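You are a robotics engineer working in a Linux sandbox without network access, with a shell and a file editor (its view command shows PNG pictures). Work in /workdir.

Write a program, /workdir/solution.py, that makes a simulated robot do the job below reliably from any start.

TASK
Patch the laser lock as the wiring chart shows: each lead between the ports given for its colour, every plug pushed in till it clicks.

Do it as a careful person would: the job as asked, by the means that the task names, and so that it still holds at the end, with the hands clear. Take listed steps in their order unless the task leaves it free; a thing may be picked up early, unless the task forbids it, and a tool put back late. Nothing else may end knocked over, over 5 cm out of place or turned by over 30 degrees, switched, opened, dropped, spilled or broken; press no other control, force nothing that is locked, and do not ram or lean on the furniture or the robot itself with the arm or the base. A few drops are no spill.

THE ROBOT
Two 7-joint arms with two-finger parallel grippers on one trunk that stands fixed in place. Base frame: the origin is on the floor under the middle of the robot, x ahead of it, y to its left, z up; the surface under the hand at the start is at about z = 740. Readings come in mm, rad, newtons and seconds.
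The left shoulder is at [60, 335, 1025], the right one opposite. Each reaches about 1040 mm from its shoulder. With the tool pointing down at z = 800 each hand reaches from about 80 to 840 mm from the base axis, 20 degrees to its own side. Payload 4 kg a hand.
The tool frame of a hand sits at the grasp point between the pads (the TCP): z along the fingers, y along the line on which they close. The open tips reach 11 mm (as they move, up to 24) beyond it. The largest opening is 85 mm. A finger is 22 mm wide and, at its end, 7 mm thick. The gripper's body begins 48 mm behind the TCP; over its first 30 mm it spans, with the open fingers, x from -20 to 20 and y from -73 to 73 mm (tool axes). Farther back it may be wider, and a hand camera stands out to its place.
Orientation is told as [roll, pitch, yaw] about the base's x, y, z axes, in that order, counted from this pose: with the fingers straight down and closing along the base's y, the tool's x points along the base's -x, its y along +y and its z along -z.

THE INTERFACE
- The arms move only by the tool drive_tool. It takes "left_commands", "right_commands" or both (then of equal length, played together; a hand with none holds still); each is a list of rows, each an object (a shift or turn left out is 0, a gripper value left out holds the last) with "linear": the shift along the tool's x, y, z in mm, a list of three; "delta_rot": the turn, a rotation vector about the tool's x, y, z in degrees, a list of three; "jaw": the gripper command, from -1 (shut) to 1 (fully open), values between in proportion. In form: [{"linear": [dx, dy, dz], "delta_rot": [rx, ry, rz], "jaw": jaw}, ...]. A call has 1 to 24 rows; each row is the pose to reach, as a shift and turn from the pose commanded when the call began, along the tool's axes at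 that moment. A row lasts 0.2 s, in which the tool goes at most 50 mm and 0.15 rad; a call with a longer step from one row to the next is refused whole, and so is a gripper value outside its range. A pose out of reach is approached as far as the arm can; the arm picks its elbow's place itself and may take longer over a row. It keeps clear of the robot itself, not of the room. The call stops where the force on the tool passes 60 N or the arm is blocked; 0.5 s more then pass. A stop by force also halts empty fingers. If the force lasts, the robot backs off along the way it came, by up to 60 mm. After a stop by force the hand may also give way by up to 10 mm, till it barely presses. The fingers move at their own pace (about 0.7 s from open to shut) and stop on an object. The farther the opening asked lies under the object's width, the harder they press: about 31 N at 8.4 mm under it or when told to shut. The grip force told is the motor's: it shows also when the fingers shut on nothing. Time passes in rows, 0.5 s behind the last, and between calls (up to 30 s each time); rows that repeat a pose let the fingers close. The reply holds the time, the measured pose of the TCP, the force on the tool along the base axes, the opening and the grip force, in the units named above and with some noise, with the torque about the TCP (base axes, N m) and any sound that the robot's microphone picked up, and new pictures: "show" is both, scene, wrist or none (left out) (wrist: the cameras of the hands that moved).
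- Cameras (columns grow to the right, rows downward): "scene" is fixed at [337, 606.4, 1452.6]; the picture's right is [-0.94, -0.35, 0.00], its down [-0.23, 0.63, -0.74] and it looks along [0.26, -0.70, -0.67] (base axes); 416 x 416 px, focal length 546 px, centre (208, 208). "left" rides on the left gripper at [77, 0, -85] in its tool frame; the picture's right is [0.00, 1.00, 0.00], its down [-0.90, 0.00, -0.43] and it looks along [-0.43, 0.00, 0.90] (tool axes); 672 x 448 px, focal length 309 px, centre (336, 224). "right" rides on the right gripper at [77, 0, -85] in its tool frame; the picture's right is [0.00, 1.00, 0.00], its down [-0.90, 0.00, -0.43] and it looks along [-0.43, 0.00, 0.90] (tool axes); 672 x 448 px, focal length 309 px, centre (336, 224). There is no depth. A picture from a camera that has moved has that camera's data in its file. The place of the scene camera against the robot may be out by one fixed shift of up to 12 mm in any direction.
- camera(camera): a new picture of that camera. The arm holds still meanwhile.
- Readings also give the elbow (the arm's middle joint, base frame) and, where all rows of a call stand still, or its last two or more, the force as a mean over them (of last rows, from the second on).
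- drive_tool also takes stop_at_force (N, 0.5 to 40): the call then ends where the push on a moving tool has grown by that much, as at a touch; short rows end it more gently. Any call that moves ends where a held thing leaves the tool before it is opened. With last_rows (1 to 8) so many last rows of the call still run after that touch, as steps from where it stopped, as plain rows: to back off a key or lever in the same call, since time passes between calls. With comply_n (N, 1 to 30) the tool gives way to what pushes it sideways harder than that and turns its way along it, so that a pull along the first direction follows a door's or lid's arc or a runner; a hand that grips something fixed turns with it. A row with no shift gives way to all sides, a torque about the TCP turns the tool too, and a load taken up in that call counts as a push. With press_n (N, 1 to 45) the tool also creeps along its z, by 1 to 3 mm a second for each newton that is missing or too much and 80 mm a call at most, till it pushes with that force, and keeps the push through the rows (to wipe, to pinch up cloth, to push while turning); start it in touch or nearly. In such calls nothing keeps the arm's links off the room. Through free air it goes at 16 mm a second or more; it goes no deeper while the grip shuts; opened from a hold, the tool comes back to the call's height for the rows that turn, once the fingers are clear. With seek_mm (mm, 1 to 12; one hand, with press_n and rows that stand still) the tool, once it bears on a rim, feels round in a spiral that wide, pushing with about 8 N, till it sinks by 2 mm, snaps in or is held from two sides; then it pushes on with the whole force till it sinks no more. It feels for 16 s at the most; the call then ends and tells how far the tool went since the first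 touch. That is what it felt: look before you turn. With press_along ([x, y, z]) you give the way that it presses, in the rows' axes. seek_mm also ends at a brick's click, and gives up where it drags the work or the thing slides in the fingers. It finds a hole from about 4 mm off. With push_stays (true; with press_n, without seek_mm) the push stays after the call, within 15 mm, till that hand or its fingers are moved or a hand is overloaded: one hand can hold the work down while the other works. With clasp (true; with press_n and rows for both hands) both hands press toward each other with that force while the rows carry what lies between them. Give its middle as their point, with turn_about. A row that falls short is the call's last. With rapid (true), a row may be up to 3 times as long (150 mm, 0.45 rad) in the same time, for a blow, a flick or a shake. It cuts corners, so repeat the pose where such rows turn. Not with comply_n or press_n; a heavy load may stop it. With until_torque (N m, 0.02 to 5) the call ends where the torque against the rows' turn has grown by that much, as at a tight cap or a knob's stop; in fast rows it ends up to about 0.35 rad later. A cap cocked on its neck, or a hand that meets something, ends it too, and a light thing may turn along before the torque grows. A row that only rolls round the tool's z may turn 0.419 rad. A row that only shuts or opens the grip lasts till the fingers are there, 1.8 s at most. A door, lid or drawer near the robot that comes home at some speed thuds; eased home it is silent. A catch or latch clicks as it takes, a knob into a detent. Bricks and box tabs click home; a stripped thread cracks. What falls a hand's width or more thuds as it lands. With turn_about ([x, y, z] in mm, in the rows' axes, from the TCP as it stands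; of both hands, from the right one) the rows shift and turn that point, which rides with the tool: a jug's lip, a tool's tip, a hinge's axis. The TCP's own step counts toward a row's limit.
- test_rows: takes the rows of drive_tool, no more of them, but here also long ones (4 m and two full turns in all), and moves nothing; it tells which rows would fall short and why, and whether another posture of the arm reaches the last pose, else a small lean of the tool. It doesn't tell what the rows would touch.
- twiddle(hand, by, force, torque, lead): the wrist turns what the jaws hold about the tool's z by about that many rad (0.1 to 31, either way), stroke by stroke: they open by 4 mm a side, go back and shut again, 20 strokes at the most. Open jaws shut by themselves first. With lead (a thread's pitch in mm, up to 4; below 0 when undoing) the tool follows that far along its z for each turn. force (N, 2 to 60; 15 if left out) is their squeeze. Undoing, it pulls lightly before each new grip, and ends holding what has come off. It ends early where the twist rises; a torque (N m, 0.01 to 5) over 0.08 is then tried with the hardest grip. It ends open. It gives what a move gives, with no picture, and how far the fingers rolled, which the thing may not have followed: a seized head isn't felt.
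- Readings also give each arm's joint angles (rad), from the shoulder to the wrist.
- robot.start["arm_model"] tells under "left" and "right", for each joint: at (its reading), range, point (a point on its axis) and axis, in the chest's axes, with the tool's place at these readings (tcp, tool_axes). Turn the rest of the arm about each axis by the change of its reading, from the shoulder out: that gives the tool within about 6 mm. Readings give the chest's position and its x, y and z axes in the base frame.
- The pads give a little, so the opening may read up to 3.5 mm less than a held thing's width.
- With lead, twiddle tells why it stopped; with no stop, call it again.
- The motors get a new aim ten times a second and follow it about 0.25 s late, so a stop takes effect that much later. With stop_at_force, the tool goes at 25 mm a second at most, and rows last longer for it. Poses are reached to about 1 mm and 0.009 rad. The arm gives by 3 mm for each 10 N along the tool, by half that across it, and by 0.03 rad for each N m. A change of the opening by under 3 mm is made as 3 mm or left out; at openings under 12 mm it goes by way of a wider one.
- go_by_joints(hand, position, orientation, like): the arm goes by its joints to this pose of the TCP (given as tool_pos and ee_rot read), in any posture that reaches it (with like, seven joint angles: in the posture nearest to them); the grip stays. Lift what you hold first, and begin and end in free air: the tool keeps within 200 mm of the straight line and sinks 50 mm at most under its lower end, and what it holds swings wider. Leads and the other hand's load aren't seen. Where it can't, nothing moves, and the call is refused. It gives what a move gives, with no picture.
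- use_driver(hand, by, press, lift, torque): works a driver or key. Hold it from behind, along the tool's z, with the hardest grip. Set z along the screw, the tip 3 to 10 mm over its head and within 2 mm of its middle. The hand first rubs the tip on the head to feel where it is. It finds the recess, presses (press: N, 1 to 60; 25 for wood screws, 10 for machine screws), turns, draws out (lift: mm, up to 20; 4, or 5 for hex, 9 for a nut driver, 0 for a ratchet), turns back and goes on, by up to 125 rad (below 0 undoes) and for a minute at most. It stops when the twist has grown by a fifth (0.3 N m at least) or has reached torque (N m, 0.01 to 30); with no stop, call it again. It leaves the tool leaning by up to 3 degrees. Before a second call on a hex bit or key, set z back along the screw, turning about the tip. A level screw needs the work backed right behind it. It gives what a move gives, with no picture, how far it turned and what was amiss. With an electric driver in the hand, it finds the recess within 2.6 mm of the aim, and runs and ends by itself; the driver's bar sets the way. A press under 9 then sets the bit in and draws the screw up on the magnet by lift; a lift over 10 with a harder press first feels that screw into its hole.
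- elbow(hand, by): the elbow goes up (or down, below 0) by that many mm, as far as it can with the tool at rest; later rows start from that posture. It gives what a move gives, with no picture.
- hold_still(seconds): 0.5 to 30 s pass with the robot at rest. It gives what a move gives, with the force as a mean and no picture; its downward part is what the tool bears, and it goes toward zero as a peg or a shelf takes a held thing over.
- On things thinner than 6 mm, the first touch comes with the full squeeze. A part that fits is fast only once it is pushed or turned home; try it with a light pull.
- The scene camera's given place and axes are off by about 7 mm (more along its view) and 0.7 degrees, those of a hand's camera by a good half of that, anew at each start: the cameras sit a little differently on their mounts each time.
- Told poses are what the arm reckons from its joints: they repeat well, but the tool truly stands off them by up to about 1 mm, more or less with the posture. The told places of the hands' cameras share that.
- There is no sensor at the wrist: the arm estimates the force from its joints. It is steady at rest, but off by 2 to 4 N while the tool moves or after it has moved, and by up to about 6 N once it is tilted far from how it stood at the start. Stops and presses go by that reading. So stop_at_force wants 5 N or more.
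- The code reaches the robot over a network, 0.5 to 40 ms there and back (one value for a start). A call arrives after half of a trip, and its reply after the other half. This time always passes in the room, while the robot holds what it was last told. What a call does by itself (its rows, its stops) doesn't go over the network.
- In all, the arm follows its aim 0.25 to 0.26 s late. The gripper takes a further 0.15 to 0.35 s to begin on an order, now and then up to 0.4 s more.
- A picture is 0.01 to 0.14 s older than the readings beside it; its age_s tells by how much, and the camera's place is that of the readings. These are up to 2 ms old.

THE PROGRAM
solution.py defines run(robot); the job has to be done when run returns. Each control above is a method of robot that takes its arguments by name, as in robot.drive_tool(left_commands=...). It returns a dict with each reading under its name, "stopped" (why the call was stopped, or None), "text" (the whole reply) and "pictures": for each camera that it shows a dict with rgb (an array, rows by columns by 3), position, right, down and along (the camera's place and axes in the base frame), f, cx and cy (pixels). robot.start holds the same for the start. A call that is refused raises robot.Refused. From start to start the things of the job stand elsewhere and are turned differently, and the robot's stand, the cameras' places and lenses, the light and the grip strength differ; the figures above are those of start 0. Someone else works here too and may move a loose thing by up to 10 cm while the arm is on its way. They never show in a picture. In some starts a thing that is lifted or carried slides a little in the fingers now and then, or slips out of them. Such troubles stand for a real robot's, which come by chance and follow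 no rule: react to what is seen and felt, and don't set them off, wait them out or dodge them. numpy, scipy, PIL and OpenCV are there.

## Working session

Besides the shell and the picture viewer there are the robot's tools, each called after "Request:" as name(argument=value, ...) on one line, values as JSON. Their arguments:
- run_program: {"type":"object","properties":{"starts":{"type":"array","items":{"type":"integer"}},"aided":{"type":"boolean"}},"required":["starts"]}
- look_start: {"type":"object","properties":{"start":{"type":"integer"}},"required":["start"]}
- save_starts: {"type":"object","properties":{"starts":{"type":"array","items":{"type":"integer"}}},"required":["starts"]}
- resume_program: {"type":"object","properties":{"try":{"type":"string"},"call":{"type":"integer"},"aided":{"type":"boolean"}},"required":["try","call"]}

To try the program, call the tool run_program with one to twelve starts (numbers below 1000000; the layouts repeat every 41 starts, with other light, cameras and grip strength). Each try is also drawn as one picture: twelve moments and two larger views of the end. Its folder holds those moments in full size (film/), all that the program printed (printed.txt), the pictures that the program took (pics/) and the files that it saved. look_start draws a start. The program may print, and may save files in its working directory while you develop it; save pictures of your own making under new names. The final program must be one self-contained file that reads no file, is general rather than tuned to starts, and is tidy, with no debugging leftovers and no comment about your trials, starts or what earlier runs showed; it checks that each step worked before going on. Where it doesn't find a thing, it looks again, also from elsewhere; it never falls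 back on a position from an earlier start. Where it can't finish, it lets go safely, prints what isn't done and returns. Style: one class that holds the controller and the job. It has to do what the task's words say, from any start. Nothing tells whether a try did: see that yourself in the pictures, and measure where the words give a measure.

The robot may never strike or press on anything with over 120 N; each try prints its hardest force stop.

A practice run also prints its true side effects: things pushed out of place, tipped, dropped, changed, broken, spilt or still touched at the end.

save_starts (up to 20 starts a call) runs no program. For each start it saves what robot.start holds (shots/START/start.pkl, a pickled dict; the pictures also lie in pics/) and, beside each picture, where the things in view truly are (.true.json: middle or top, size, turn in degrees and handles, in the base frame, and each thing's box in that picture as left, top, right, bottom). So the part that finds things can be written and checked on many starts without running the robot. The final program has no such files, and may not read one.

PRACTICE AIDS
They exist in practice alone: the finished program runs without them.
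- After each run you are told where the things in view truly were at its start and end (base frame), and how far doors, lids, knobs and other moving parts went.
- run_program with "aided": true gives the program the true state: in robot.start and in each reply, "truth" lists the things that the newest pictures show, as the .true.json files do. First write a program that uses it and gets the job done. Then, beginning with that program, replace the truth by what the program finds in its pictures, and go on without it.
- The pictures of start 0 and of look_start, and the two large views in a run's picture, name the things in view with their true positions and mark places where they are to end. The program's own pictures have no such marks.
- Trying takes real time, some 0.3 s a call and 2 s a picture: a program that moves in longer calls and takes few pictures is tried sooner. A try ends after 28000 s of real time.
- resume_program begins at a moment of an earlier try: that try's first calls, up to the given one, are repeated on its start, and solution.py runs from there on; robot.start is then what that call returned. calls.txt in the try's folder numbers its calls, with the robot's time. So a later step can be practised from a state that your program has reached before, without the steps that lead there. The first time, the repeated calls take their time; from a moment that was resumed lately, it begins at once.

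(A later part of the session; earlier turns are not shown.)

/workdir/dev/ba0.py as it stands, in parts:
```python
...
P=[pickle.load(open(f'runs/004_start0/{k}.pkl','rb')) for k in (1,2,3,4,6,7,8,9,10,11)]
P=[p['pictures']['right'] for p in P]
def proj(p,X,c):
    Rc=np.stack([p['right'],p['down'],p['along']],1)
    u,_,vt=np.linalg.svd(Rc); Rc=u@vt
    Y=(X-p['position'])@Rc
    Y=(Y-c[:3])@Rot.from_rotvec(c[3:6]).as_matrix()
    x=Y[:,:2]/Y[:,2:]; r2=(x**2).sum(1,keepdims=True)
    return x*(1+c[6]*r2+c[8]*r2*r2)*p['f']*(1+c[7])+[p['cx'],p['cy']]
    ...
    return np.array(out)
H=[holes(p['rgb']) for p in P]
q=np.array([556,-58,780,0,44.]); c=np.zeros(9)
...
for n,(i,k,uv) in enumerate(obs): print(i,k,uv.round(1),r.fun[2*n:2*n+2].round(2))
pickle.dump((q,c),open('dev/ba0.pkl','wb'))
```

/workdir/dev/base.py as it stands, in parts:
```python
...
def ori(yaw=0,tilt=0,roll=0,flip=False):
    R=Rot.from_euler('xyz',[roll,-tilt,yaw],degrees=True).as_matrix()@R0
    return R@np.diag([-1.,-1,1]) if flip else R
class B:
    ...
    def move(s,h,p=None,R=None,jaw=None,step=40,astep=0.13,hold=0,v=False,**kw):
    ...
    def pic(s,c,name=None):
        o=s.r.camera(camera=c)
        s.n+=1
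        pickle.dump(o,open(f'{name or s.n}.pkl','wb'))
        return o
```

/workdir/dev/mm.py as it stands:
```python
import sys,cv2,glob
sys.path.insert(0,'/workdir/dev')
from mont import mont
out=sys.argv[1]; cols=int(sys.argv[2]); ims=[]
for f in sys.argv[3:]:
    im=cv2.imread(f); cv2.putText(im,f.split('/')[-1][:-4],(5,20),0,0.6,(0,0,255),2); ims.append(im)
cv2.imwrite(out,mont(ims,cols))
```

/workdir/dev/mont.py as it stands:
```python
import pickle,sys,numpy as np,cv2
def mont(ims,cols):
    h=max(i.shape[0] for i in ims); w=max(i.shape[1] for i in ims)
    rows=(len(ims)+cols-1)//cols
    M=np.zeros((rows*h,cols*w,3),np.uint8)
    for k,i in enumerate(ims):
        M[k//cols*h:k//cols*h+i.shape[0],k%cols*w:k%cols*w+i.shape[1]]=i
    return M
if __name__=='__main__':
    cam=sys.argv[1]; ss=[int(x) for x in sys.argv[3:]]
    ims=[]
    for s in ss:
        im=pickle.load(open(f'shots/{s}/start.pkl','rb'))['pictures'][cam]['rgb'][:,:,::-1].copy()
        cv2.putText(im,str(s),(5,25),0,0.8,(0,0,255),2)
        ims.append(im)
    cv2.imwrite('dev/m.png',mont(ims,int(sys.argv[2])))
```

```bash
cd /workdir; cat > dev/r0.py <<'E'
exec(open('dev/ba0.py').read().split('H=[holes')[0])
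q,c=pickle.load(open('dev/ba0.pkl','rb')); c[6:]=0
def rect(p,o,u,v,nu,nv,s):
    a,b=np.meshgrid(np.arange(nu)*s,np.arange(nv)*s)
    X=np.array(o)+a.reshape(-1,1)*np.array(u)+b.reshape(-1,1)*np.array(v)
    uv=proj(p,X,c).astype(np.float32).reshape(nv,nu,2)
    return cv2.remap(p['rgb'],uv[...,0],uv[...,1],cv2.INTER_CUBIC)[:,:,::-1].copy()
ims=[]
for i,(x,y,yaw) in ((8,(445,-9,11)),(8,(432,56,11)),(4,(432,56,11)),(8,(444,-116,20))):
    a=np.radians(yaw); u=np.array([np.cos(a),np.sin(a),0]); v=np.array([np.sin(a),-np.cos(a),0])
    im=rect(P[i],np.array([x,y,746.5])-40*u-12*v,u,v,1280,384,1/16)
    for t in range(0,81,5): cv2.line(im,(t*16,0),(t*16,20 if t%10 else 384),(255,255,255),1); cv2.putText(im,str(t-40),(t*16+2,35),0,0.5,(255,255,255))
    for t in (-6.5,0,6.5): cv2.line(im,(0,int((12+t)*16)),(1280,int((12+t)*16)),(255,0,255),1)
    ims.append(im)
cv2.imwrite('dev/m1.png',np.vstack(ims))
im=rect(P[2],[q[0]+2-2.3,q[1]+260,850],[0.009,-1,0],[0,0,-1],1560,360,1/3)
cv2.imwrite('dev/m2.png',im)
E
python3 dev/r0.py
```

```text
(no output)
```

View /workdir/dev/m1.png

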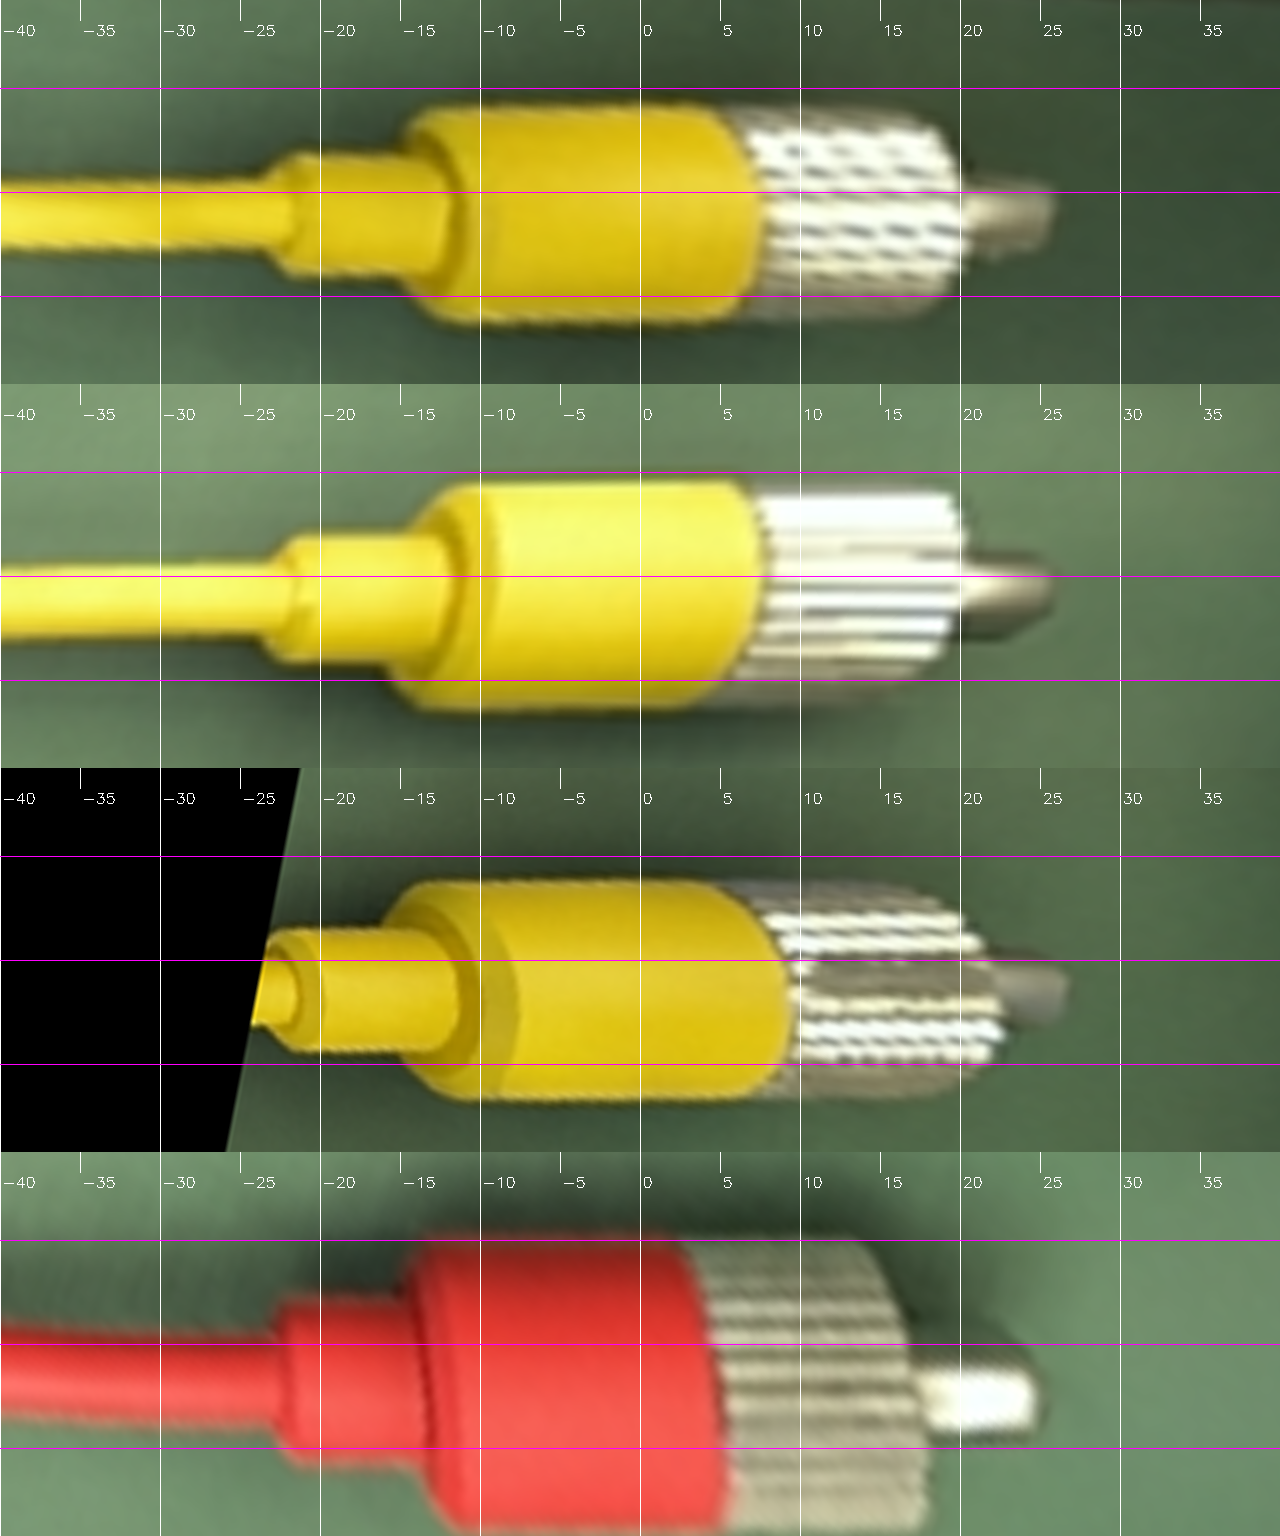

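View /workdir/dev/m2.png

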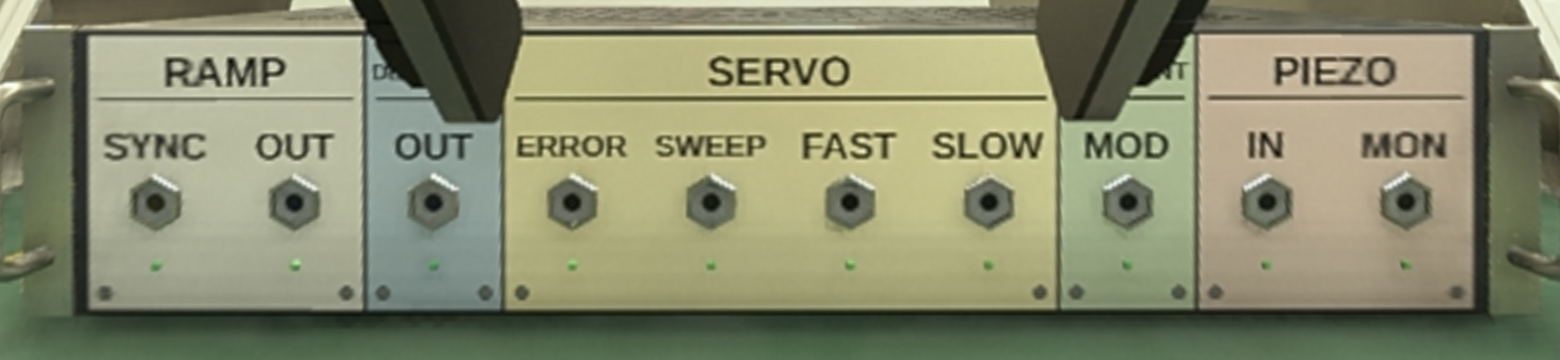

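```bash
cd /workdir; cat dev/base.py > solution.py; cat >> solution.py <<'E'
def plugs(o): return [(t['name'],t['centre'],t.get('yaw'),t.get('tilt')) for t in o['truth'] if 'plug' in t['name'] or 'chassis' in t['name']]
def run(robot):
    b=B(robot); h='right'
    b.move('left',[420,300,1000],ori()); 
    T=12
    b.move(h,[480,-60,800],ori(0,0),jaw=-0.5)
    b.move(h,[480,-60,770],ori(0,0),hold=3)
    b.move(h,[480,-60,755],ori(0,0),step=1,stop_at_force=5,v=True)
    b.move(h,[480,-60,800],ori(0,0))
    R=ori(11,T); g=np.array([445,-9,746.5])+np.array([np.cos(.19),np.sin(.19),0])*-5
    tcp=g-R@np.array([2,0,19.5])
    b.move(h,tcp+[0,0,50],R,jaw=-0.45); b.pic(h)
    b.move(h,tcp,R,step=15,hold=2); b.pic(h)
    b.move(h,jaw=-1,hold=4,v=True); print(plugs(b.pic(h)))
    b.move(h,tcp+[0,0,40],step=15); print(plugs(b.pic(h)))
    R=ori(0.5,T); a=np.array([1,0.009,0]); port=np.array([545.2,-35,783.6])
    at=lambda d: port+a*(d-29)-R@np.array([2,0,19.5])
    b.move(h,at(-30),R,step=20); print(plugs(b.pic(h)))
    b.move(h,at(-6),R,step=10,hold=2); print(plugs(b.pic(h)))
    for d in range(-1,19,2):
        o=b.move(h,at(d),R,step=1,hold=3)
        print(d,[l for l in o['text'].split('\n') if not l.startswith(('left','right','chest','time'))], o['right_ft_torque'])
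        if o['stopped'] or o['right_contact_force'][0]<-40: break
    print(plugs(b.pic(h)))
    b.move(h,jaw=-0.5,hold=3,v=True)
    b.move(h,at(-5)+[0,0,60],R,step=15); print(plugs(b.pic(h)))
    b.move(h,[420,-20,950],ori(0,0)); print(plugs(b.pic(h))); b.pic('scene')
E
```

```text
(no output)
```

Request:
run_program(starts=[0], aided=true)

```text
start 0: the program ran to its end; ended at 41 s after 34 calls; force stops 0; side effects: none; picture: runs/005_start0/film.png
truly, at the start (base frame, mm): yellow patch lead middle [331.0, 2.0, 743.0]; yellow plug middle [432.0, 56.0, 746.0], turned -79.0 degrees; yellow plug middle [445.0, -9.0, 746.0], turned -79.0 degrees; blue patch lead middle [350.0, 126.0, 743.0]; blue plug middle [458.0, 162.0, 746.0], turned -89.0 degrees; blue plug middle [460.0, 96.0, 746.0], turned -89.0 degrees; green patch lead middle [308.0, -259.0, 744.0]; green plug middle [401.0, -193.0, 746.0], turned -68.0 degrees; green plug middle [422.0, -255.0, 746.0], turned -71.0 degrees; red patch lead middle [349.0, -185.0, 743.0]; red plug middle [444.0, -116.0, 746.0], turned -70.0 degrees; red plug middle [460.0, -182.0, 746.0], turned -68.0 degrees; lock chassis middle [613.0, -58.0, 790.0], turned -90.0 degrees; heat shield middle [540.0, 385.0, 797.0], turned -90.0 degrees; wiring chart middle [828.0, 26.0, 898.0], turned -89.0 degrees; steel nozzle middle [415.0, 360.0, 762.0], turned -90.0 degrees
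truly, at the end (base frame, mm): yellow patch lead middle [384.0, -25.0, 755.0]; yellow plug middle [432.0, 57.0, 746.0], turned -79.0 degrees; yellow plug middle [527.0, -35.0, 783.0], turned -90.0 degrees; blue patch lead middle [350.0, 126.0, 743.0]; blue plug middle [458.0, 162.0, 746.0], turned -89.0 degrees; blue plug middle [460.0, 96.0, 746.0], turned -89.0 degrees; green patch lead middle [308.0, -259.0, 744.0]; green plug middle [401.0, -193.0, 746.0], turned -68.0 degrees; green plug middle [422.0, -255.0, 746.0], turned -71.0 degrees; red patch lead middle [349.0, -185.0, 743.0]; red plug middle [444.0, -116.0, 746.0], turned -70.0 degrees; red plug middle [460.0, -182.0, 746.0], turned -68.0 degrees; steel nozzle middle [415.0, 360.0, 762.0], turned -90.0 degrees; heat shield middle [540.0, 385.0, 797.0], turned -90.0 degrees; lock chassis middle [613.0, -58.0, 790.0], turned -90.0 degrees; nozzle gasket middle [395.0, 440.0, 759.0], turned -90.0 degrees
0.015, -0.19, 0.012] F [-20.7, -5.3, 5.8] w 12.9 t 36.0
17 [] [-0.29, 0.12, -0.31]
[('yellow plug', [432.0, 57.0, 746.0], -79.0, 90), ('yellow plug', [527.0, -35.0, 783.0], -90.0, 87), ('blue plug', [458.0, 162.0, 746.0], -89.0, 90), ('blue plug', [460.0, 96.0, 746.0], -89.0, 90), ('green plug', [401.0, -193.0, 746.0], -68.0, 90), ('green plug', [422.0, -255.0, 746.0], -71.0, 90), ('red plug', [444.0, -116.0, 746.0], -70.0, 90), ('red plug', [460.0, -182.0, 746.0], -68.0, 90), ('lock chassis', [613.0, -58.0, 790.0], -90.0, 0)]
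time_s: 38.0
left_tool_pos: [419.7, 299.8, 999.8]
left_ee_rot: [0.0, 0.0, -0.002]
left_contact_force: [-0.6, -0.6, -0.8]
left_mean force: [-0.6, -0.68, -0.83]
left_ft_torque: [0.14, -0.17, 0.13]
left_width: 85.1
left_finger_force: 0.1
left_joint angles: [-0.485, 0.244, -0.695, 1.798, 0.169, 1.161, 2.88]
left_elbow: [143.0, 382.0, 1434.1]
right_tool_pos: [520.1, -35.2, 802.8]
right_ee_rot: [-0.015, -0.19, 0.012]
right_contact_force: [-0.1, 0.6, 0.2]
right_mean force: [-0.2, 0.65, 0.13]
right_ft_torque: [-0.2, -0.07, -0.12]
right_width: 20.7
right_finger_force: 0.0
right_joint angles: [0.14, 0.953, -0.888, 1.618, 1.077, 0.976, 1.714]
right_elbow: [398.0, -290.0, 1273.1]
right joints allow a turn about the tool's z of: [6.283, -1.396]
chest position: [-0.2, -0.0, 1024.7]
chest axes: [[1.0, 0.0, 0.0], [0.0, 1.0, 0.0], [0.0, 0.0, 1.0]]
move right [509.1 -35.3 863.1] -> [510.1, -34.8, 863.8] [-0.001, -0.211, 0.01] F [-0.3, -0.7, 1.3] w 20.7 t 39.5
[('yellow plug', [432.0, 57.0, 746.0], -79.0, 90), ('yellow plug', [527.0, -35.0, 783.0], -90.0, 87), ('blue plug', [458.0, 162.0, 746.0], -89.0, 90), ('blue plug', [460.0, 96.0, 746.0], -89.0, 90), ('green plug', [401.0, -193.0, 746.0], -68.0, 90), ('green plug', [422.0, -255.0, 746.0], -71.0, 90), ('red plug', [444.0, -116.0, 746.0], -70.0, 90), ('red plug', [460.0, -182.0, 746.0], -68.0, 90), ('lock chassis', [613.0, -58.0, 790.0], -90.0, 0)]
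move right [420. -20. 950.] -> [420.8, -19.2, 950.5] [-0.007, -0.005, 0.004] F [-1.1, -0.8, 1.0] w 20.7 t 40.9
[('yellow plug', [432.0, 57.0, 746.0], -79.0, 90), ('yellow plug', [527.0, -35.0, 783.0], -90.0, 87), ('blue plug', [458.0, 162.0, 746.0], -89.0, 90), ('blue plug', [460.0, 96.0, 746.0], -89.0, 90), ('green plug', [401.0, -193.0, 746.0], -68.0, 90), ('green plug', [422.0, -255.0, 746.0], -71.0, 90), ('red plug', [444.0, -116.0, 746.0], -70.0, 90), ('red plug', [460.0, -182.0, 746.0], -68.0, 90), ('lock chassis', [613.0, -58.0, 790.0], -90.0, 0)]
```

```bash
cd /workdir; grep -v -E "^left|^chest|elbow|joint" runs/005_start0/printed.txt | cut -c1-200; python3 dev/mm.py dev/m1.png 3 $(ls runs/005_start0/pics/*right.png | tail -9)
```

```text
move left [ 420.  300. 1000.] -> [419.4, 300.2, 1000.3] [-0.002, -0.003, -0.002] F [-0.3, 0.6, -1.6] w 85.1 t 1.8
move right [480. -60. 800.] -> [479.8, -60.0, 799.8] [0.002, 0.001, -0.003] F [0.4, 0.5, 1.0] w 21.5 t 4.3
move right [480. -60. 770.] -> [479.1, -60.4, 770.3] [0.003, 0.0, -0.003] F [-1.0, 1.4, 0.8] w 21.5 t 5.6
time_s: 8.2
right_tool_pos: [479.4, -60.4, 764.5]
right_ee_rot: [0.003, 0.001, -0.003]
right_contact_force: [-2.4, 0.7, 0.7]
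right_ft_torque: [-0.02, -0.5, -0.04]
right_width: 21.5
right_finger_force: 0.0
stopped in row 10 (right hand): the force on the tool changed by as much as was asked; the commanded pose now lies on the row's line, as far along as the tool got
move right [480. -60. 800.] -> [480.5, -59.9, 799.5] [-0.003, -0.004, 0.005] F [-0.1, -0.2, 0.3] w 21.5 t 8.9
move right [438.  -10.3 816. ] -> [437.9, -10.1, 815.7] [0.0, -0.208, 0.197] F [-0.8, -0.9, 1.6] w 24.4 t 10.0
move right [438.  -10.3 766. ] -> [438.0, -9.8, 765.8] [0.0, -0.208, 0.197] F [0.0, 2.4, 1.9] w 24.4 t 11.8
time_s: 14.0
right_tool_pos: [437.9, -10.1, 766.1]
right_ee_rot: [0.0, -0.206, 0.197]
right_contact_force: [0.1, 0.5, 1.0]
right_mean force: [0.22, 1.21, 1.13]
right_ft_torque: [-0.09, 0.11, -0.09]
right_width: 12.9
right_finger_force: 31.2
[('yellow plug', [432.0, 56.0, 746.0], -79.0, 90), ('yellow plug', [445.0, -9.0, 747.0], -79.0, 90), ('blue plug', [458.0, 162.0, 746.0], -89.0, 90), ('blue plug', [460.0, 96.0, 746.0], -89.0, 90), ('
move right [438.  -10.3 806. ] -> [438.0, -10.3, 805.2] [0.002, -0.207, 0.195] F [0.8, 0.3, 1.9] w 12.9 t 15.2
[('yellow plug', [432.0, 57.0, 746.0], -79.0, 90), ('yellow plug', [445.0, -9.0, 786.0], -79.0, 90), ('blue plug', [458.0, 162.0, 746.0], -89.0, 90), ('blue plug', [460.0, 96.0, 746.0], -89.0, 90), ('
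move right [484.1 -35.5 803.1] -> [484.2, -34.6, 802.1] [-0.005, -0.208, 0.011] F [-1.2, 0.1, -1.4] w 12.9 t 16.4
[('yellow plug', [432.0, 57.0, 746.0], -79.0, 90), ('yellow plug', [492.0, -35.0, 783.0], -89.0, 90), ('blue plug', [458.0, 162.0, 746.0], -89.0, 90), ('blue plug', [460.0, 96.0, 746.0], -89.0, 90), (
move right [508.1 -35.3 803.1] -> [508.1, -34.4, 802.5] [-0.007, -0.209, 0.011] F [-1.4, -0.1, 0.5] w 12.9 t 18.0
[('yellow plug', [432.0, 57.0, 746.0], -79.0, 90), ('yellow plug', [516.0, -35.0, 783.0], -89.0, 90), ('blue plug', [458.0, 162.0, 746.0], -89.0, 90), ('blue plug', [460.0, 96.0, 746.0], -89.0, 90), (
move right [513.1 -35.3 803.1] -> [513.3, -34.8, 802.9] [-0.007, -0.209, 0.011] F [1.2, 0.7, -1.4] w 12.9 t 20.4
-1 [] [-0.05, 0.13, -0.08]
move right [515.1 -35.3 803.1] -> [515.0, -34.3, 802.8] [-0.007, -0.209, 0.011] F [-1.0, -0.8, 1.1] w 12.9 t 22.1
1 [] [0.15, -0.15, -0.06]
move right [517.1 -35.3 803.1] -> [515.7, -35.0, 802.4] [-0.009, -0.206, 0.01] F [-5.3, -1.6, 3.3] w 12.9 t 23.8
3 [] [-0.01, -0.19, -0.12]
move right [519.1 -35.2 803.1] -> [516.5, -35.2, 802.6] [-0.009, -0.204, 0.01] F [-6.4, -2.3, 3.5] w 12.9 t 25.6
5 [] [0.07, -0.07, -0.12]
move right [521.1 -35.2 803.1] -> [517.3, -35.1, 802.6] [-0.011, -0.202, 0.01] F [-9.1, -4.1, 4.5] w 12.9 t 27.3
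7 [] [0.15, -0.05, -0.13]
move right [523.1 -35.2 803.1] -> [517.9, -35.0, 802.8] [-0.012, -0.201, 0.01] F [-10.4, -5.0, 4.0] w 12.9 t 29.0
9 [] [0.04, 0.02, -0.19]
move right [525.1 -35.2 803.1] -> [518.4, -35.0, 802.8] [-0.012, -0.197, 0.012] F [-14.1, -4.4, 5.1] w 12.9 t 30.8
11 [] [-0.05, -0.05, -0.22]
move right [527.1 -35.2 803.1] -> [518.8, -34.9, 802.7] [-0.014, -0.195, 0.012] F [-15.4, -6.0, 5.6] w 12.9 t 32.5
13 [] [0.03, 0.09, -0.23]
move right [529.1 -35.1 803.1] -> [519.6, -35.2, 802.8] [-0.014, -0.192, 0.014] F [-18.7, -5.2, 5.9] w 12.9 t 34.2
15 [] [-0.16, 0.06, -0.25]
move right [531.1 -35.1 803.1] -> [520.1, -35.1, 802.8] [-0.015, -0.19, 0.012] F [-20.7, -5.3, 5.8] w 12.9 t 36.0
17 [] [-0.29, 0.12, -0.31]
[('yellow plug', [432.0, 57.0, 746.0], -79.0, 90), ('yellow plug', [527.0, -35.0, 783.0], -90.0, 87), ('blue plug', [458.0, 162.0, 746.0], -89.0, 90), ('blue plug', [460.0, 96.0, 746.0], -89.0, 90), (
time_s: 38.0
right_tool_pos: [520.1, -35.2, 802.8]
right_ee_rot: [-0.015, -0.19, 0.012]
right_contact_force: [-0.1, 0.6, 0.2]
right_mean force: [-0.2, 0.65, 0.13]
right_ft_torque: [-0.2, -0.07, -0.12]
right_width: 20.7
right_finger_force: 0.0
move right [509.1 -35.3 863.1] -> [510.1, -34.8, 863.8] [-0.001, -0.211, 0.01] F [-0.3, -0.7, 1.3] w 20.7 t 39.5
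[('yellow plug', [432.0, 57.0, 746.0], -79.0, 90), ('yellow plug', [527.0, -35.0, 783.0], -90.0, 87), ('blue plug', [458.0, 162.0, 746.0], -89.0, 90), ('blue plug', [460.0, 96.0, 746.0], -89.0, 90), (
move right [420. -20. 950.] -> [420.8, -19.2, 950.5] [-0.007, -0.005, 0.004] F [-1.1, -0.8, 1.0] w 20.7 t 40.9
[('yellow plug', [432.0, 57.0, 746.0], -79.0, 90), ('yellow plug', [527.0, -35.0, 783.0], -90.0, 87), ('blue plug', [458.0, 162.0, 746.0], -89.0, 90), ('blue plug', [460.0, 96.0, 746.0], -89.0, 90), (
```

View /workdir/dev/m1.png

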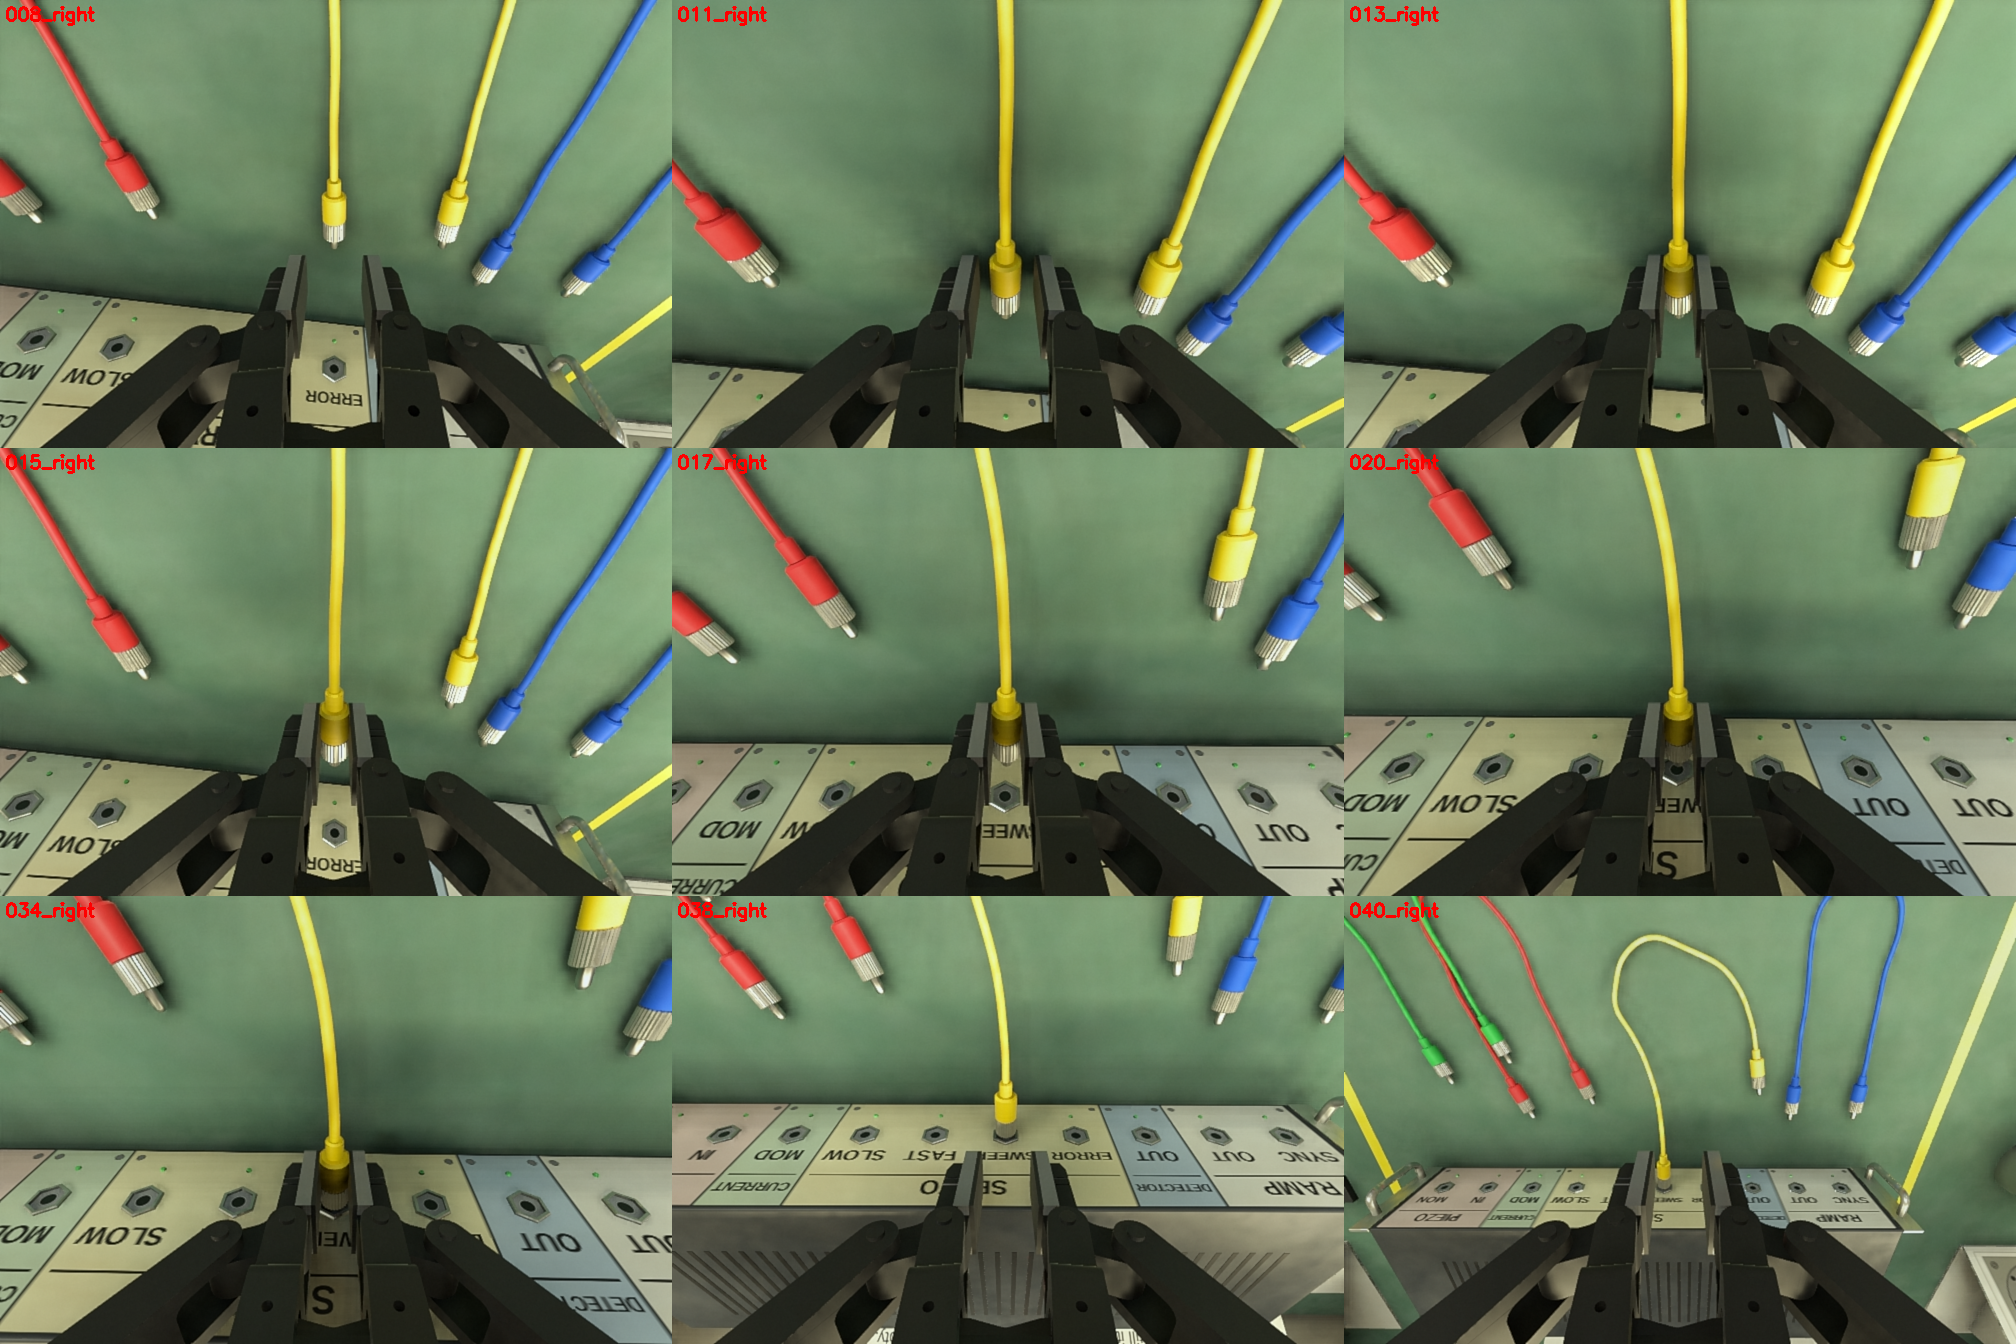

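```bash
cd /workdir; sed -n 14,34p runs/005_start0/calls.txt; cat dev/base.py > solution.py; cat >> solution.py <<'E'
def plugs(o): return [(t['name'],t['centre'],t.get('yaw'),t.get('tilt')) for t in o['truth'] if 'yellow plug' in t['name'] or 'chassis' in t['name']]
def extra(o): return [l for l in o['text'].split('\n') if not l.startswith(('left','right','chest','time'))], [k for k in o if not k.startswith(('left','right','chest','time'))]
def run(robot):
    b=B(robot); h='right'
    T=12
    R=ori(0.5,T); a=np.array([1,0.009,0]); port=np.array([545.2,-35,783.6])
    at=lambda d: port+a*(d-29)-R@np.array([2,0,19.5])
    b.cmd[h]=(at(-6),R)
    b.move(h,at(15),R,step=1,hold=3)
    for d in range(17,45,3):
        o=b.move(h,at(d),R,step=1,hold=3)
        print(d,extra(o), o['right_ft_torque'],o['right_mean force'])
        print(plugs(b.pic(h)))
        if o['stopped'] or o['right_contact_force'][0]<-42: break
    b.move(h,at(8),R,step=3,hold=3)
    b.move(h,jaw=-0.5,hold=3,v=True)
    b.move(h,at(-5)+[0,0,60],R,step=15); print(plugs(b.pic(h)))
E
```

```text
14 16.4 s drive_tool
15 16.4 s camera
16 18.0 s drive_tool
17 18.0 s camera
18 20.4 s drive_tool
19 22.1 s drive_tool
20 23.8 s drive_tool
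21 25.6 s drive_tool
22 27.3 s drive_tool
23 29.0 s drive_tool
24 30.8 s drive_tool
25 32.5 s drive_tool
26 34.2 s drive_tool
27 36.0 s drive_tool
28 36.0 s camera
29 38.0 s drive_tool
30 39.5 s drive_tool
31 39.6 s camera
32 40.9 s drive_tool
33 41.0 s camera
34 41.0 s camera
```

Request:
resume_program(try="runs/005_start0", call=16, aided=true)

```text
start 0: the program ran to its end; ended at 51 s after 26 calls; force stops 0; side effects: none; picture: runs/006_start0/film.png
truly, at the start (base frame, mm): yellow patch lead middle [331.0, 2.0, 743.0]; yellow plug middle [432.0, 56.0, 746.0], turned -79.0 degrees; yellow plug middle [445.0, -9.0, 746.0], turned -79.0 degrees; blue patch lead middle [350.0, 126.0, 743.0]; blue plug middle [458.0, 162.0, 746.0], turned -89.0 degrees; blue plug middle [460.0, 96.0, 746.0], turned -89.0 degrees; green patch lead middle [308.0, -259.0, 744.0]; green plug middle [401.0, -193.0, 746.0], turned -68.0 degrees; green plug middle [422.0, -255.0, 746.0], turned -71.0 degrees; red patch lead middle [349.0, -185.0, 743.0]; red plug middle [444.0, -116.0, 746.0], turned -70.0 degrees; red plug middle [460.0, -182.0, 746.0], turned -68.0 degrees; lock chassis middle [613.0, -58.0, 790.0], turned -90.0 degrees; heat shield middle [540.0, 385.0, 797.0], turned -90.0 degrees; wiring chart middle [828.0, 26.0, 898.0], turned -89.0 degrees; steel nozzle middle [415.0, 360.0, 762.0], turned -90.0 degrees
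truly, at the end (base frame, mm): yellow patch lead middle [387.0, -26.0, 752.0]; yellow plug middle [432.0, 57.0, 746.0], turned -79.0 degrees; yellow plug middle [531.0, -35.0, 781.0], turned -89.0 degrees; blue patch lead middle [350.0, 126.0, 743.0]; blue plug middle [458.0, 162.0, 746.0], turned -89.0 degrees; blue plug middle [460.0, 96.0, 746.0], turned -89.0 degrees; green patch lead middle [308.0, -259.0, 744.0]; green plug middle [401.0, -193.0, 746.0], turned -68.0 degrees; green plug middle [422.0, -255.0, 746.0], turned -71.0 degrees; red patch lead middle [349.0, -185.0, 743.0]; red plug middle [444.0, -116.0, 746.0], turned -70.0 degrees; red plug middle [460.0, -182.0, 746.0], turned -68.0 degrees; lock chassis middle [613.0, -58.0, 790.0], turned -90.0 degrees; steel nozzle middle [415.0, 360.0, 762.0], turned -90.0 degrees; heat shield middle [540.0, 385.0, 797.0], turned -90.0 degrees; nozzle gasket middle [395.0, 440.0, 759.0], turned -90.0 degrees
0.36] [-31.12, -9.62, 8.5]
[('yellow plug', [432.0, 57.0, 746.0], -79.0, 90), ('yellow plug', [531.0, -35.0, 782.0], -90.0, 90), ('lock chassis', [613.0, -58.0, 790.0], -90.0, 0)]
move right [552.1 -34.9 803.1] -> [530.6, -35.0, 800.4] [-0.021, -0.166, 0.012] F [-34.4, -10.5, 8.2] w 12.9 t 39.7
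38 ([], ['stopped', 'text', 'truth', 'pictures']) [-0.09, 0.46, -0.3] [-34.48, -10.47, 8.25]
[('yellow plug', [432.0, 57.0, 746.0], -79.0, 90), ('yellow plug', [531.0, -35.0, 782.0], -90.0, 90), ('lock chassis', [613.0, -58.0, 790.0], -90.0, 0)]
move right [555.1 -34.9 803.1] -> [530.8, -34.9, 800.5] [-0.021, -0.161, 0.009] F [-35.2, -11.3, 10.5] w 12.9 t 41.7
41 ([], ['stopped', 'text', 'truth', 'pictures']) [-0.14, 0.46, -0.25] [-35.29, -11.22, 10.53]
[('yellow plug', [432.0, 57.0, 746.0], -79.0, 90), ('yellow plug', [531.0, -35.0, 782.0], -90.0, 90), ('lock chassis', [613.0, -58.0, 790.0], -90.0, 0)]
move right [558.1 -34.9 803.1] -> [531.0, -35.0, 800.5] [-0.019, -0.15, 0.009] F [-36.3, -12.9, 11.9] w 12.9 t 43.6
44 ([], ['stopped', 'text', 'truth', 'pictures']) [-0.16, 0.45, -0.11] [-36.44, -12.87, 11.83]
[('yellow plug', [432.0, 57.0, 746.0], -79.0, 90), ('yellow plug', [531.0, -35.0, 782.0], -90.0, 90), ('lock chassis', [613.0, -58.0, 790.0], -90.0, 0)]
move right [522.1 -35.2 803.1] -> [529.6, -35.4, 799.4] [-0.004, -0.216, 0.007] F [12.5, 3.0, -9.3] w 12.9 t 47.4
time_s: 49.4
left_tool_pos: [419.7, 300.0, 1000.0]
left_ee_rot: [0.0, 0.0, -0.002]
left_contact_force: [-0.6, -0.6, -1.2]
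left_mean force: [-0.6, -0.62, -1.21]
left_ft_torque: [0.11, -0.11, 0.09]
left_width: 85.1
left_finger_force: 0.1
left_joint angles: [-0.483, 0.244, -0.695, 1.798, 0.169, 1.161, 2.88]
left_elbow: [143.1, 382.0, 1433.8]
right_tool_pos: [529.6, -35.4, 799.4]
right_ee_rot: [-0.004, -0.216, 0.007]
right_contact_force: [-2.3, -0.3, 0.4]
right_mean force: [-2.19, -0.37, 0.33]
right_ft_torque: [-0.05, -0.36, -0.01]
right_width: 21.5
right_finger_force: 0.0
right_joint angles: [0.141, 0.949, -0.864, 1.625, 1.103, 0.937, 1.698]
right_elbow: [397.1, -290.2, 1274.0]
right joints allow a turn about the tool's z of: [6.283, -1.396]
chest position: [0.1, 0.0, 1024.8]
chest axes: [[1.0, 0.0, 0.0], [0.0, 1.0, 0.0], [0.0, 0.0, 1.0]]
move right [509.1 -35.3 863.1] -> [509.0, -34.4, 862.7] [-0.007, -0.208, 0.016] F [1.2, -0.1, -0.3] w 21.5 t 50.9
[('yellow plug', [432.0, 57.0, 746.0], -79.0, 90), ('yellow plug', [531.0, -35.0, 781.0], -89.0, 93), ('lock chassis', [613.0, -58.0, 790.0], -90.0, 0)]
```

```bash
cd /workdir; grep -v -E "^left|^chest|elbow|joint" runs/006_start0/printed.txt | cut -c1-200 | head -28; python3 - <<'E'
import cv2,glob,numpy as np,sys
sys.path.insert(0,'dev')
from mont import mont
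fs=sorted(glob.glob('runs/006_start0/pics/*right.png'))
print(fs)
ims=[cv2.resize(cv2.imread(f)[200:360,276:396],None,fx=3,fy=3,interpolation=cv2.INTER_CUBIC) for f in fs[1:]]
cv2.imwrite('dev/m1.png',mont(ims[-12:],4))
E
```

```text
move right [518.6 -35.2 803.1] -> [516.1, -35.4, 802.4] [-0.01, -0.202, 0.01] F [-5.3, -2.7, 1.8] w 12.9 t 20.7
move right [529.1 -35.1 803.1] -> [519.4, -35.2, 802.4] [-0.014, -0.192, 0.012] F [-17.1, -4.4, 7.7] w 12.9 t 24.0
move right [531.1 -35.1 803.1] -> [519.9, -35.1, 802.4] [-0.016, -0.19, 0.012] F [-20.2, -5.6, 8.2] w 12.9 t 25.8
17 ([], ['stopped', 'text', 'truth', 'pictures']) [-0.19, 0.34, -0.29] [-20.12, -5.64, 8.07]
[('yellow plug', [432.0, 57.0, 746.0], -79.0, 90), ('yellow plug', [527.0, -35.0, 783.0], -90.0, 88), ('lock chassis', [613.0, -58.0, 790.0], -90.0, 0)]
move right [534.1 -35.1 803.1] -> [524.0, -35.2, 802.2] [-0.016, -0.192, 0.014] F [-20.3, -6.2, 4.7] w 12.9 t 27.8
20 (['heard: snap'], ['stopped', 'text', 'heard', 'truth', 'pictures']) [0.01, -0.09, -0.18] [-20.26, -6.28, 4.65]
[('yellow plug', [432.0, 57.0, 746.0], -79.0, 90), ('yellow plug', [531.0, -35.0, 782.0], -90.0, 89), ('lock chassis', [613.0, -58.0, 790.0], -90.0, 0)]
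move right [537.1 -35.1 803.1] -> [524.4, -35.2, 802.0] [-0.017, -0.185, 0.015] F [-24.8, -7.3, 6.2] w 12.9 t 29.8
23 ([], ['stopped', 'text', 'truth', 'pictures']) [0.0, -0.05, -0.2] [-24.87, -7.34, 6.23]
[('yellow plug', [432.0, 57.0, 746.0], -79.0, 90), ('yellow plug', [531.0, -35.0, 782.0], -90.0, 89), ('lock chassis', [613.0, -58.0, 790.0], -90.0, 0)]
move right [540.1 -35.  803.1] -> [524.7, -35.0, 801.8] [-0.018, -0.178, 0.014] F [-28.2, -8.5, 8.8] w 12.9 t 31.7
26 ([], ['stopped', 'text', 'truth', 'pictures']) [0.01, 0.11, -0.25] [-28.2, -8.59, 8.72]
[('yellow plug', [432.0, 57.0, 746.0], -79.0, 90), ('yellow plug', [531.0, -35.0, 782.0], -90.0, 90), ('lock chassis', [613.0, -58.0, 790.0], -90.0, 0)]
move right [543.1 -35.  803.1] -> [527.8, -34.9, 801.0] [-0.018, -0.176, 0.016] F [-26.4, -6.8, 6.0] w 12.9 t 33.7
29 ([], ['stopped', 'text', 'truth', 'pictures']) [-0.22, 0.38, -0.24] [-26.33, -7.02, 6.32]
[('yellow plug', [432.0, 57.0, 746.0], -79.0, 90), ('yellow plug', [531.0, -35.0, 782.0], -90.0, 90), ('lock chassis', [613.0, -58.0, 790.0], -90.0, 0)]
move right [546.1 -35.  803.1] -> [529.7, -34.9, 800.5] [-0.019, -0.175, 0.015] F [-27.4, -7.6, 6.5] w 12.9 t 35.7
32 ([], ['stopped', 'text', 'truth', 'pictures']) [-0.29, 0.55, -0.23] [-27.4, -7.67, 6.51]
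[('yellow plug', [432.0, 57.0, 746.0], -79.0, 90), ('yellow plug', [531.0, -35.0, 782.0], -90.0, 90), ('lock chassis', [613.0, -58.0, 790.0], -90.0, 0)]
move right [549.1 -35.  803.1] -> [530.5, -35.0, 800.4] [-0.019, -0.173, 0.014] F [-31.1, -9.6, 8.5] w 12.9 t 37.7
35 ([], ['stopped', 'text', 'truth', 'pictures']) [-0.02, 0.53, -0.36] [-31.12, -9.62, 8.5]
[('yellow plug', [432.0, 57.0, 746.0], -79.0, 90), ('yellow plug', [531.0, -35.0, 782.0], -90.0, 90), ('lock chassis', [613.0, -58.0, 790.0], -90.0, 0)]
move right [552.1 -34.9 803.1] -> [530.6, -35.0, 800.4] [-0.021, -0.166, 0.012] F [-34.4, -10.5, 8.2] w 12.9 t 39.7
38 ([], ['stopped', 'text', 'truth', 'pictures']) [-0.09, 0.46, -0.3] [-34.48, -10.47, 8.25]
[('yellow plug', [432.0, 57.0, 746.0], -79.0, 90), ('yellow plug', [531.0, -35.0, 782.0], -90.0, 90), ('lock chassis', [613.0, -58.0, 790.0], -90.0, 0)]
move right [555.1 -34.9 803.1] -> [530.8, -34.9, 800.5] [-0.021, -0.161, 0.009] F [-35.2, -11.3, 10.5] w 12.9 t 41.7
41 ([], ['stopped', 'text', 'truth', 'pictures']) [-0.14, 0.46, -0.25] [-35.29, -11.22, 10.53]
['runs/006_start0/pics/025_right.png', 'runs/006_start0/pics/027_right.png', 'runs/006_start0/pics/030_right.png', 'runs/006_start0/pics/032_right.png', 'runs/006_start0/pics/034_right.png', 'runs/006_start0/pics/037_right.png', 'runs/006_start0/pics/039_right.png', 'runs/006_start0/pics/041_right.png', 'runs/006_start0/pics/044_right.png', 'runs/006_start0/pics/046_right.png', 'runs/006_start0/pics/051_right.png']
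```

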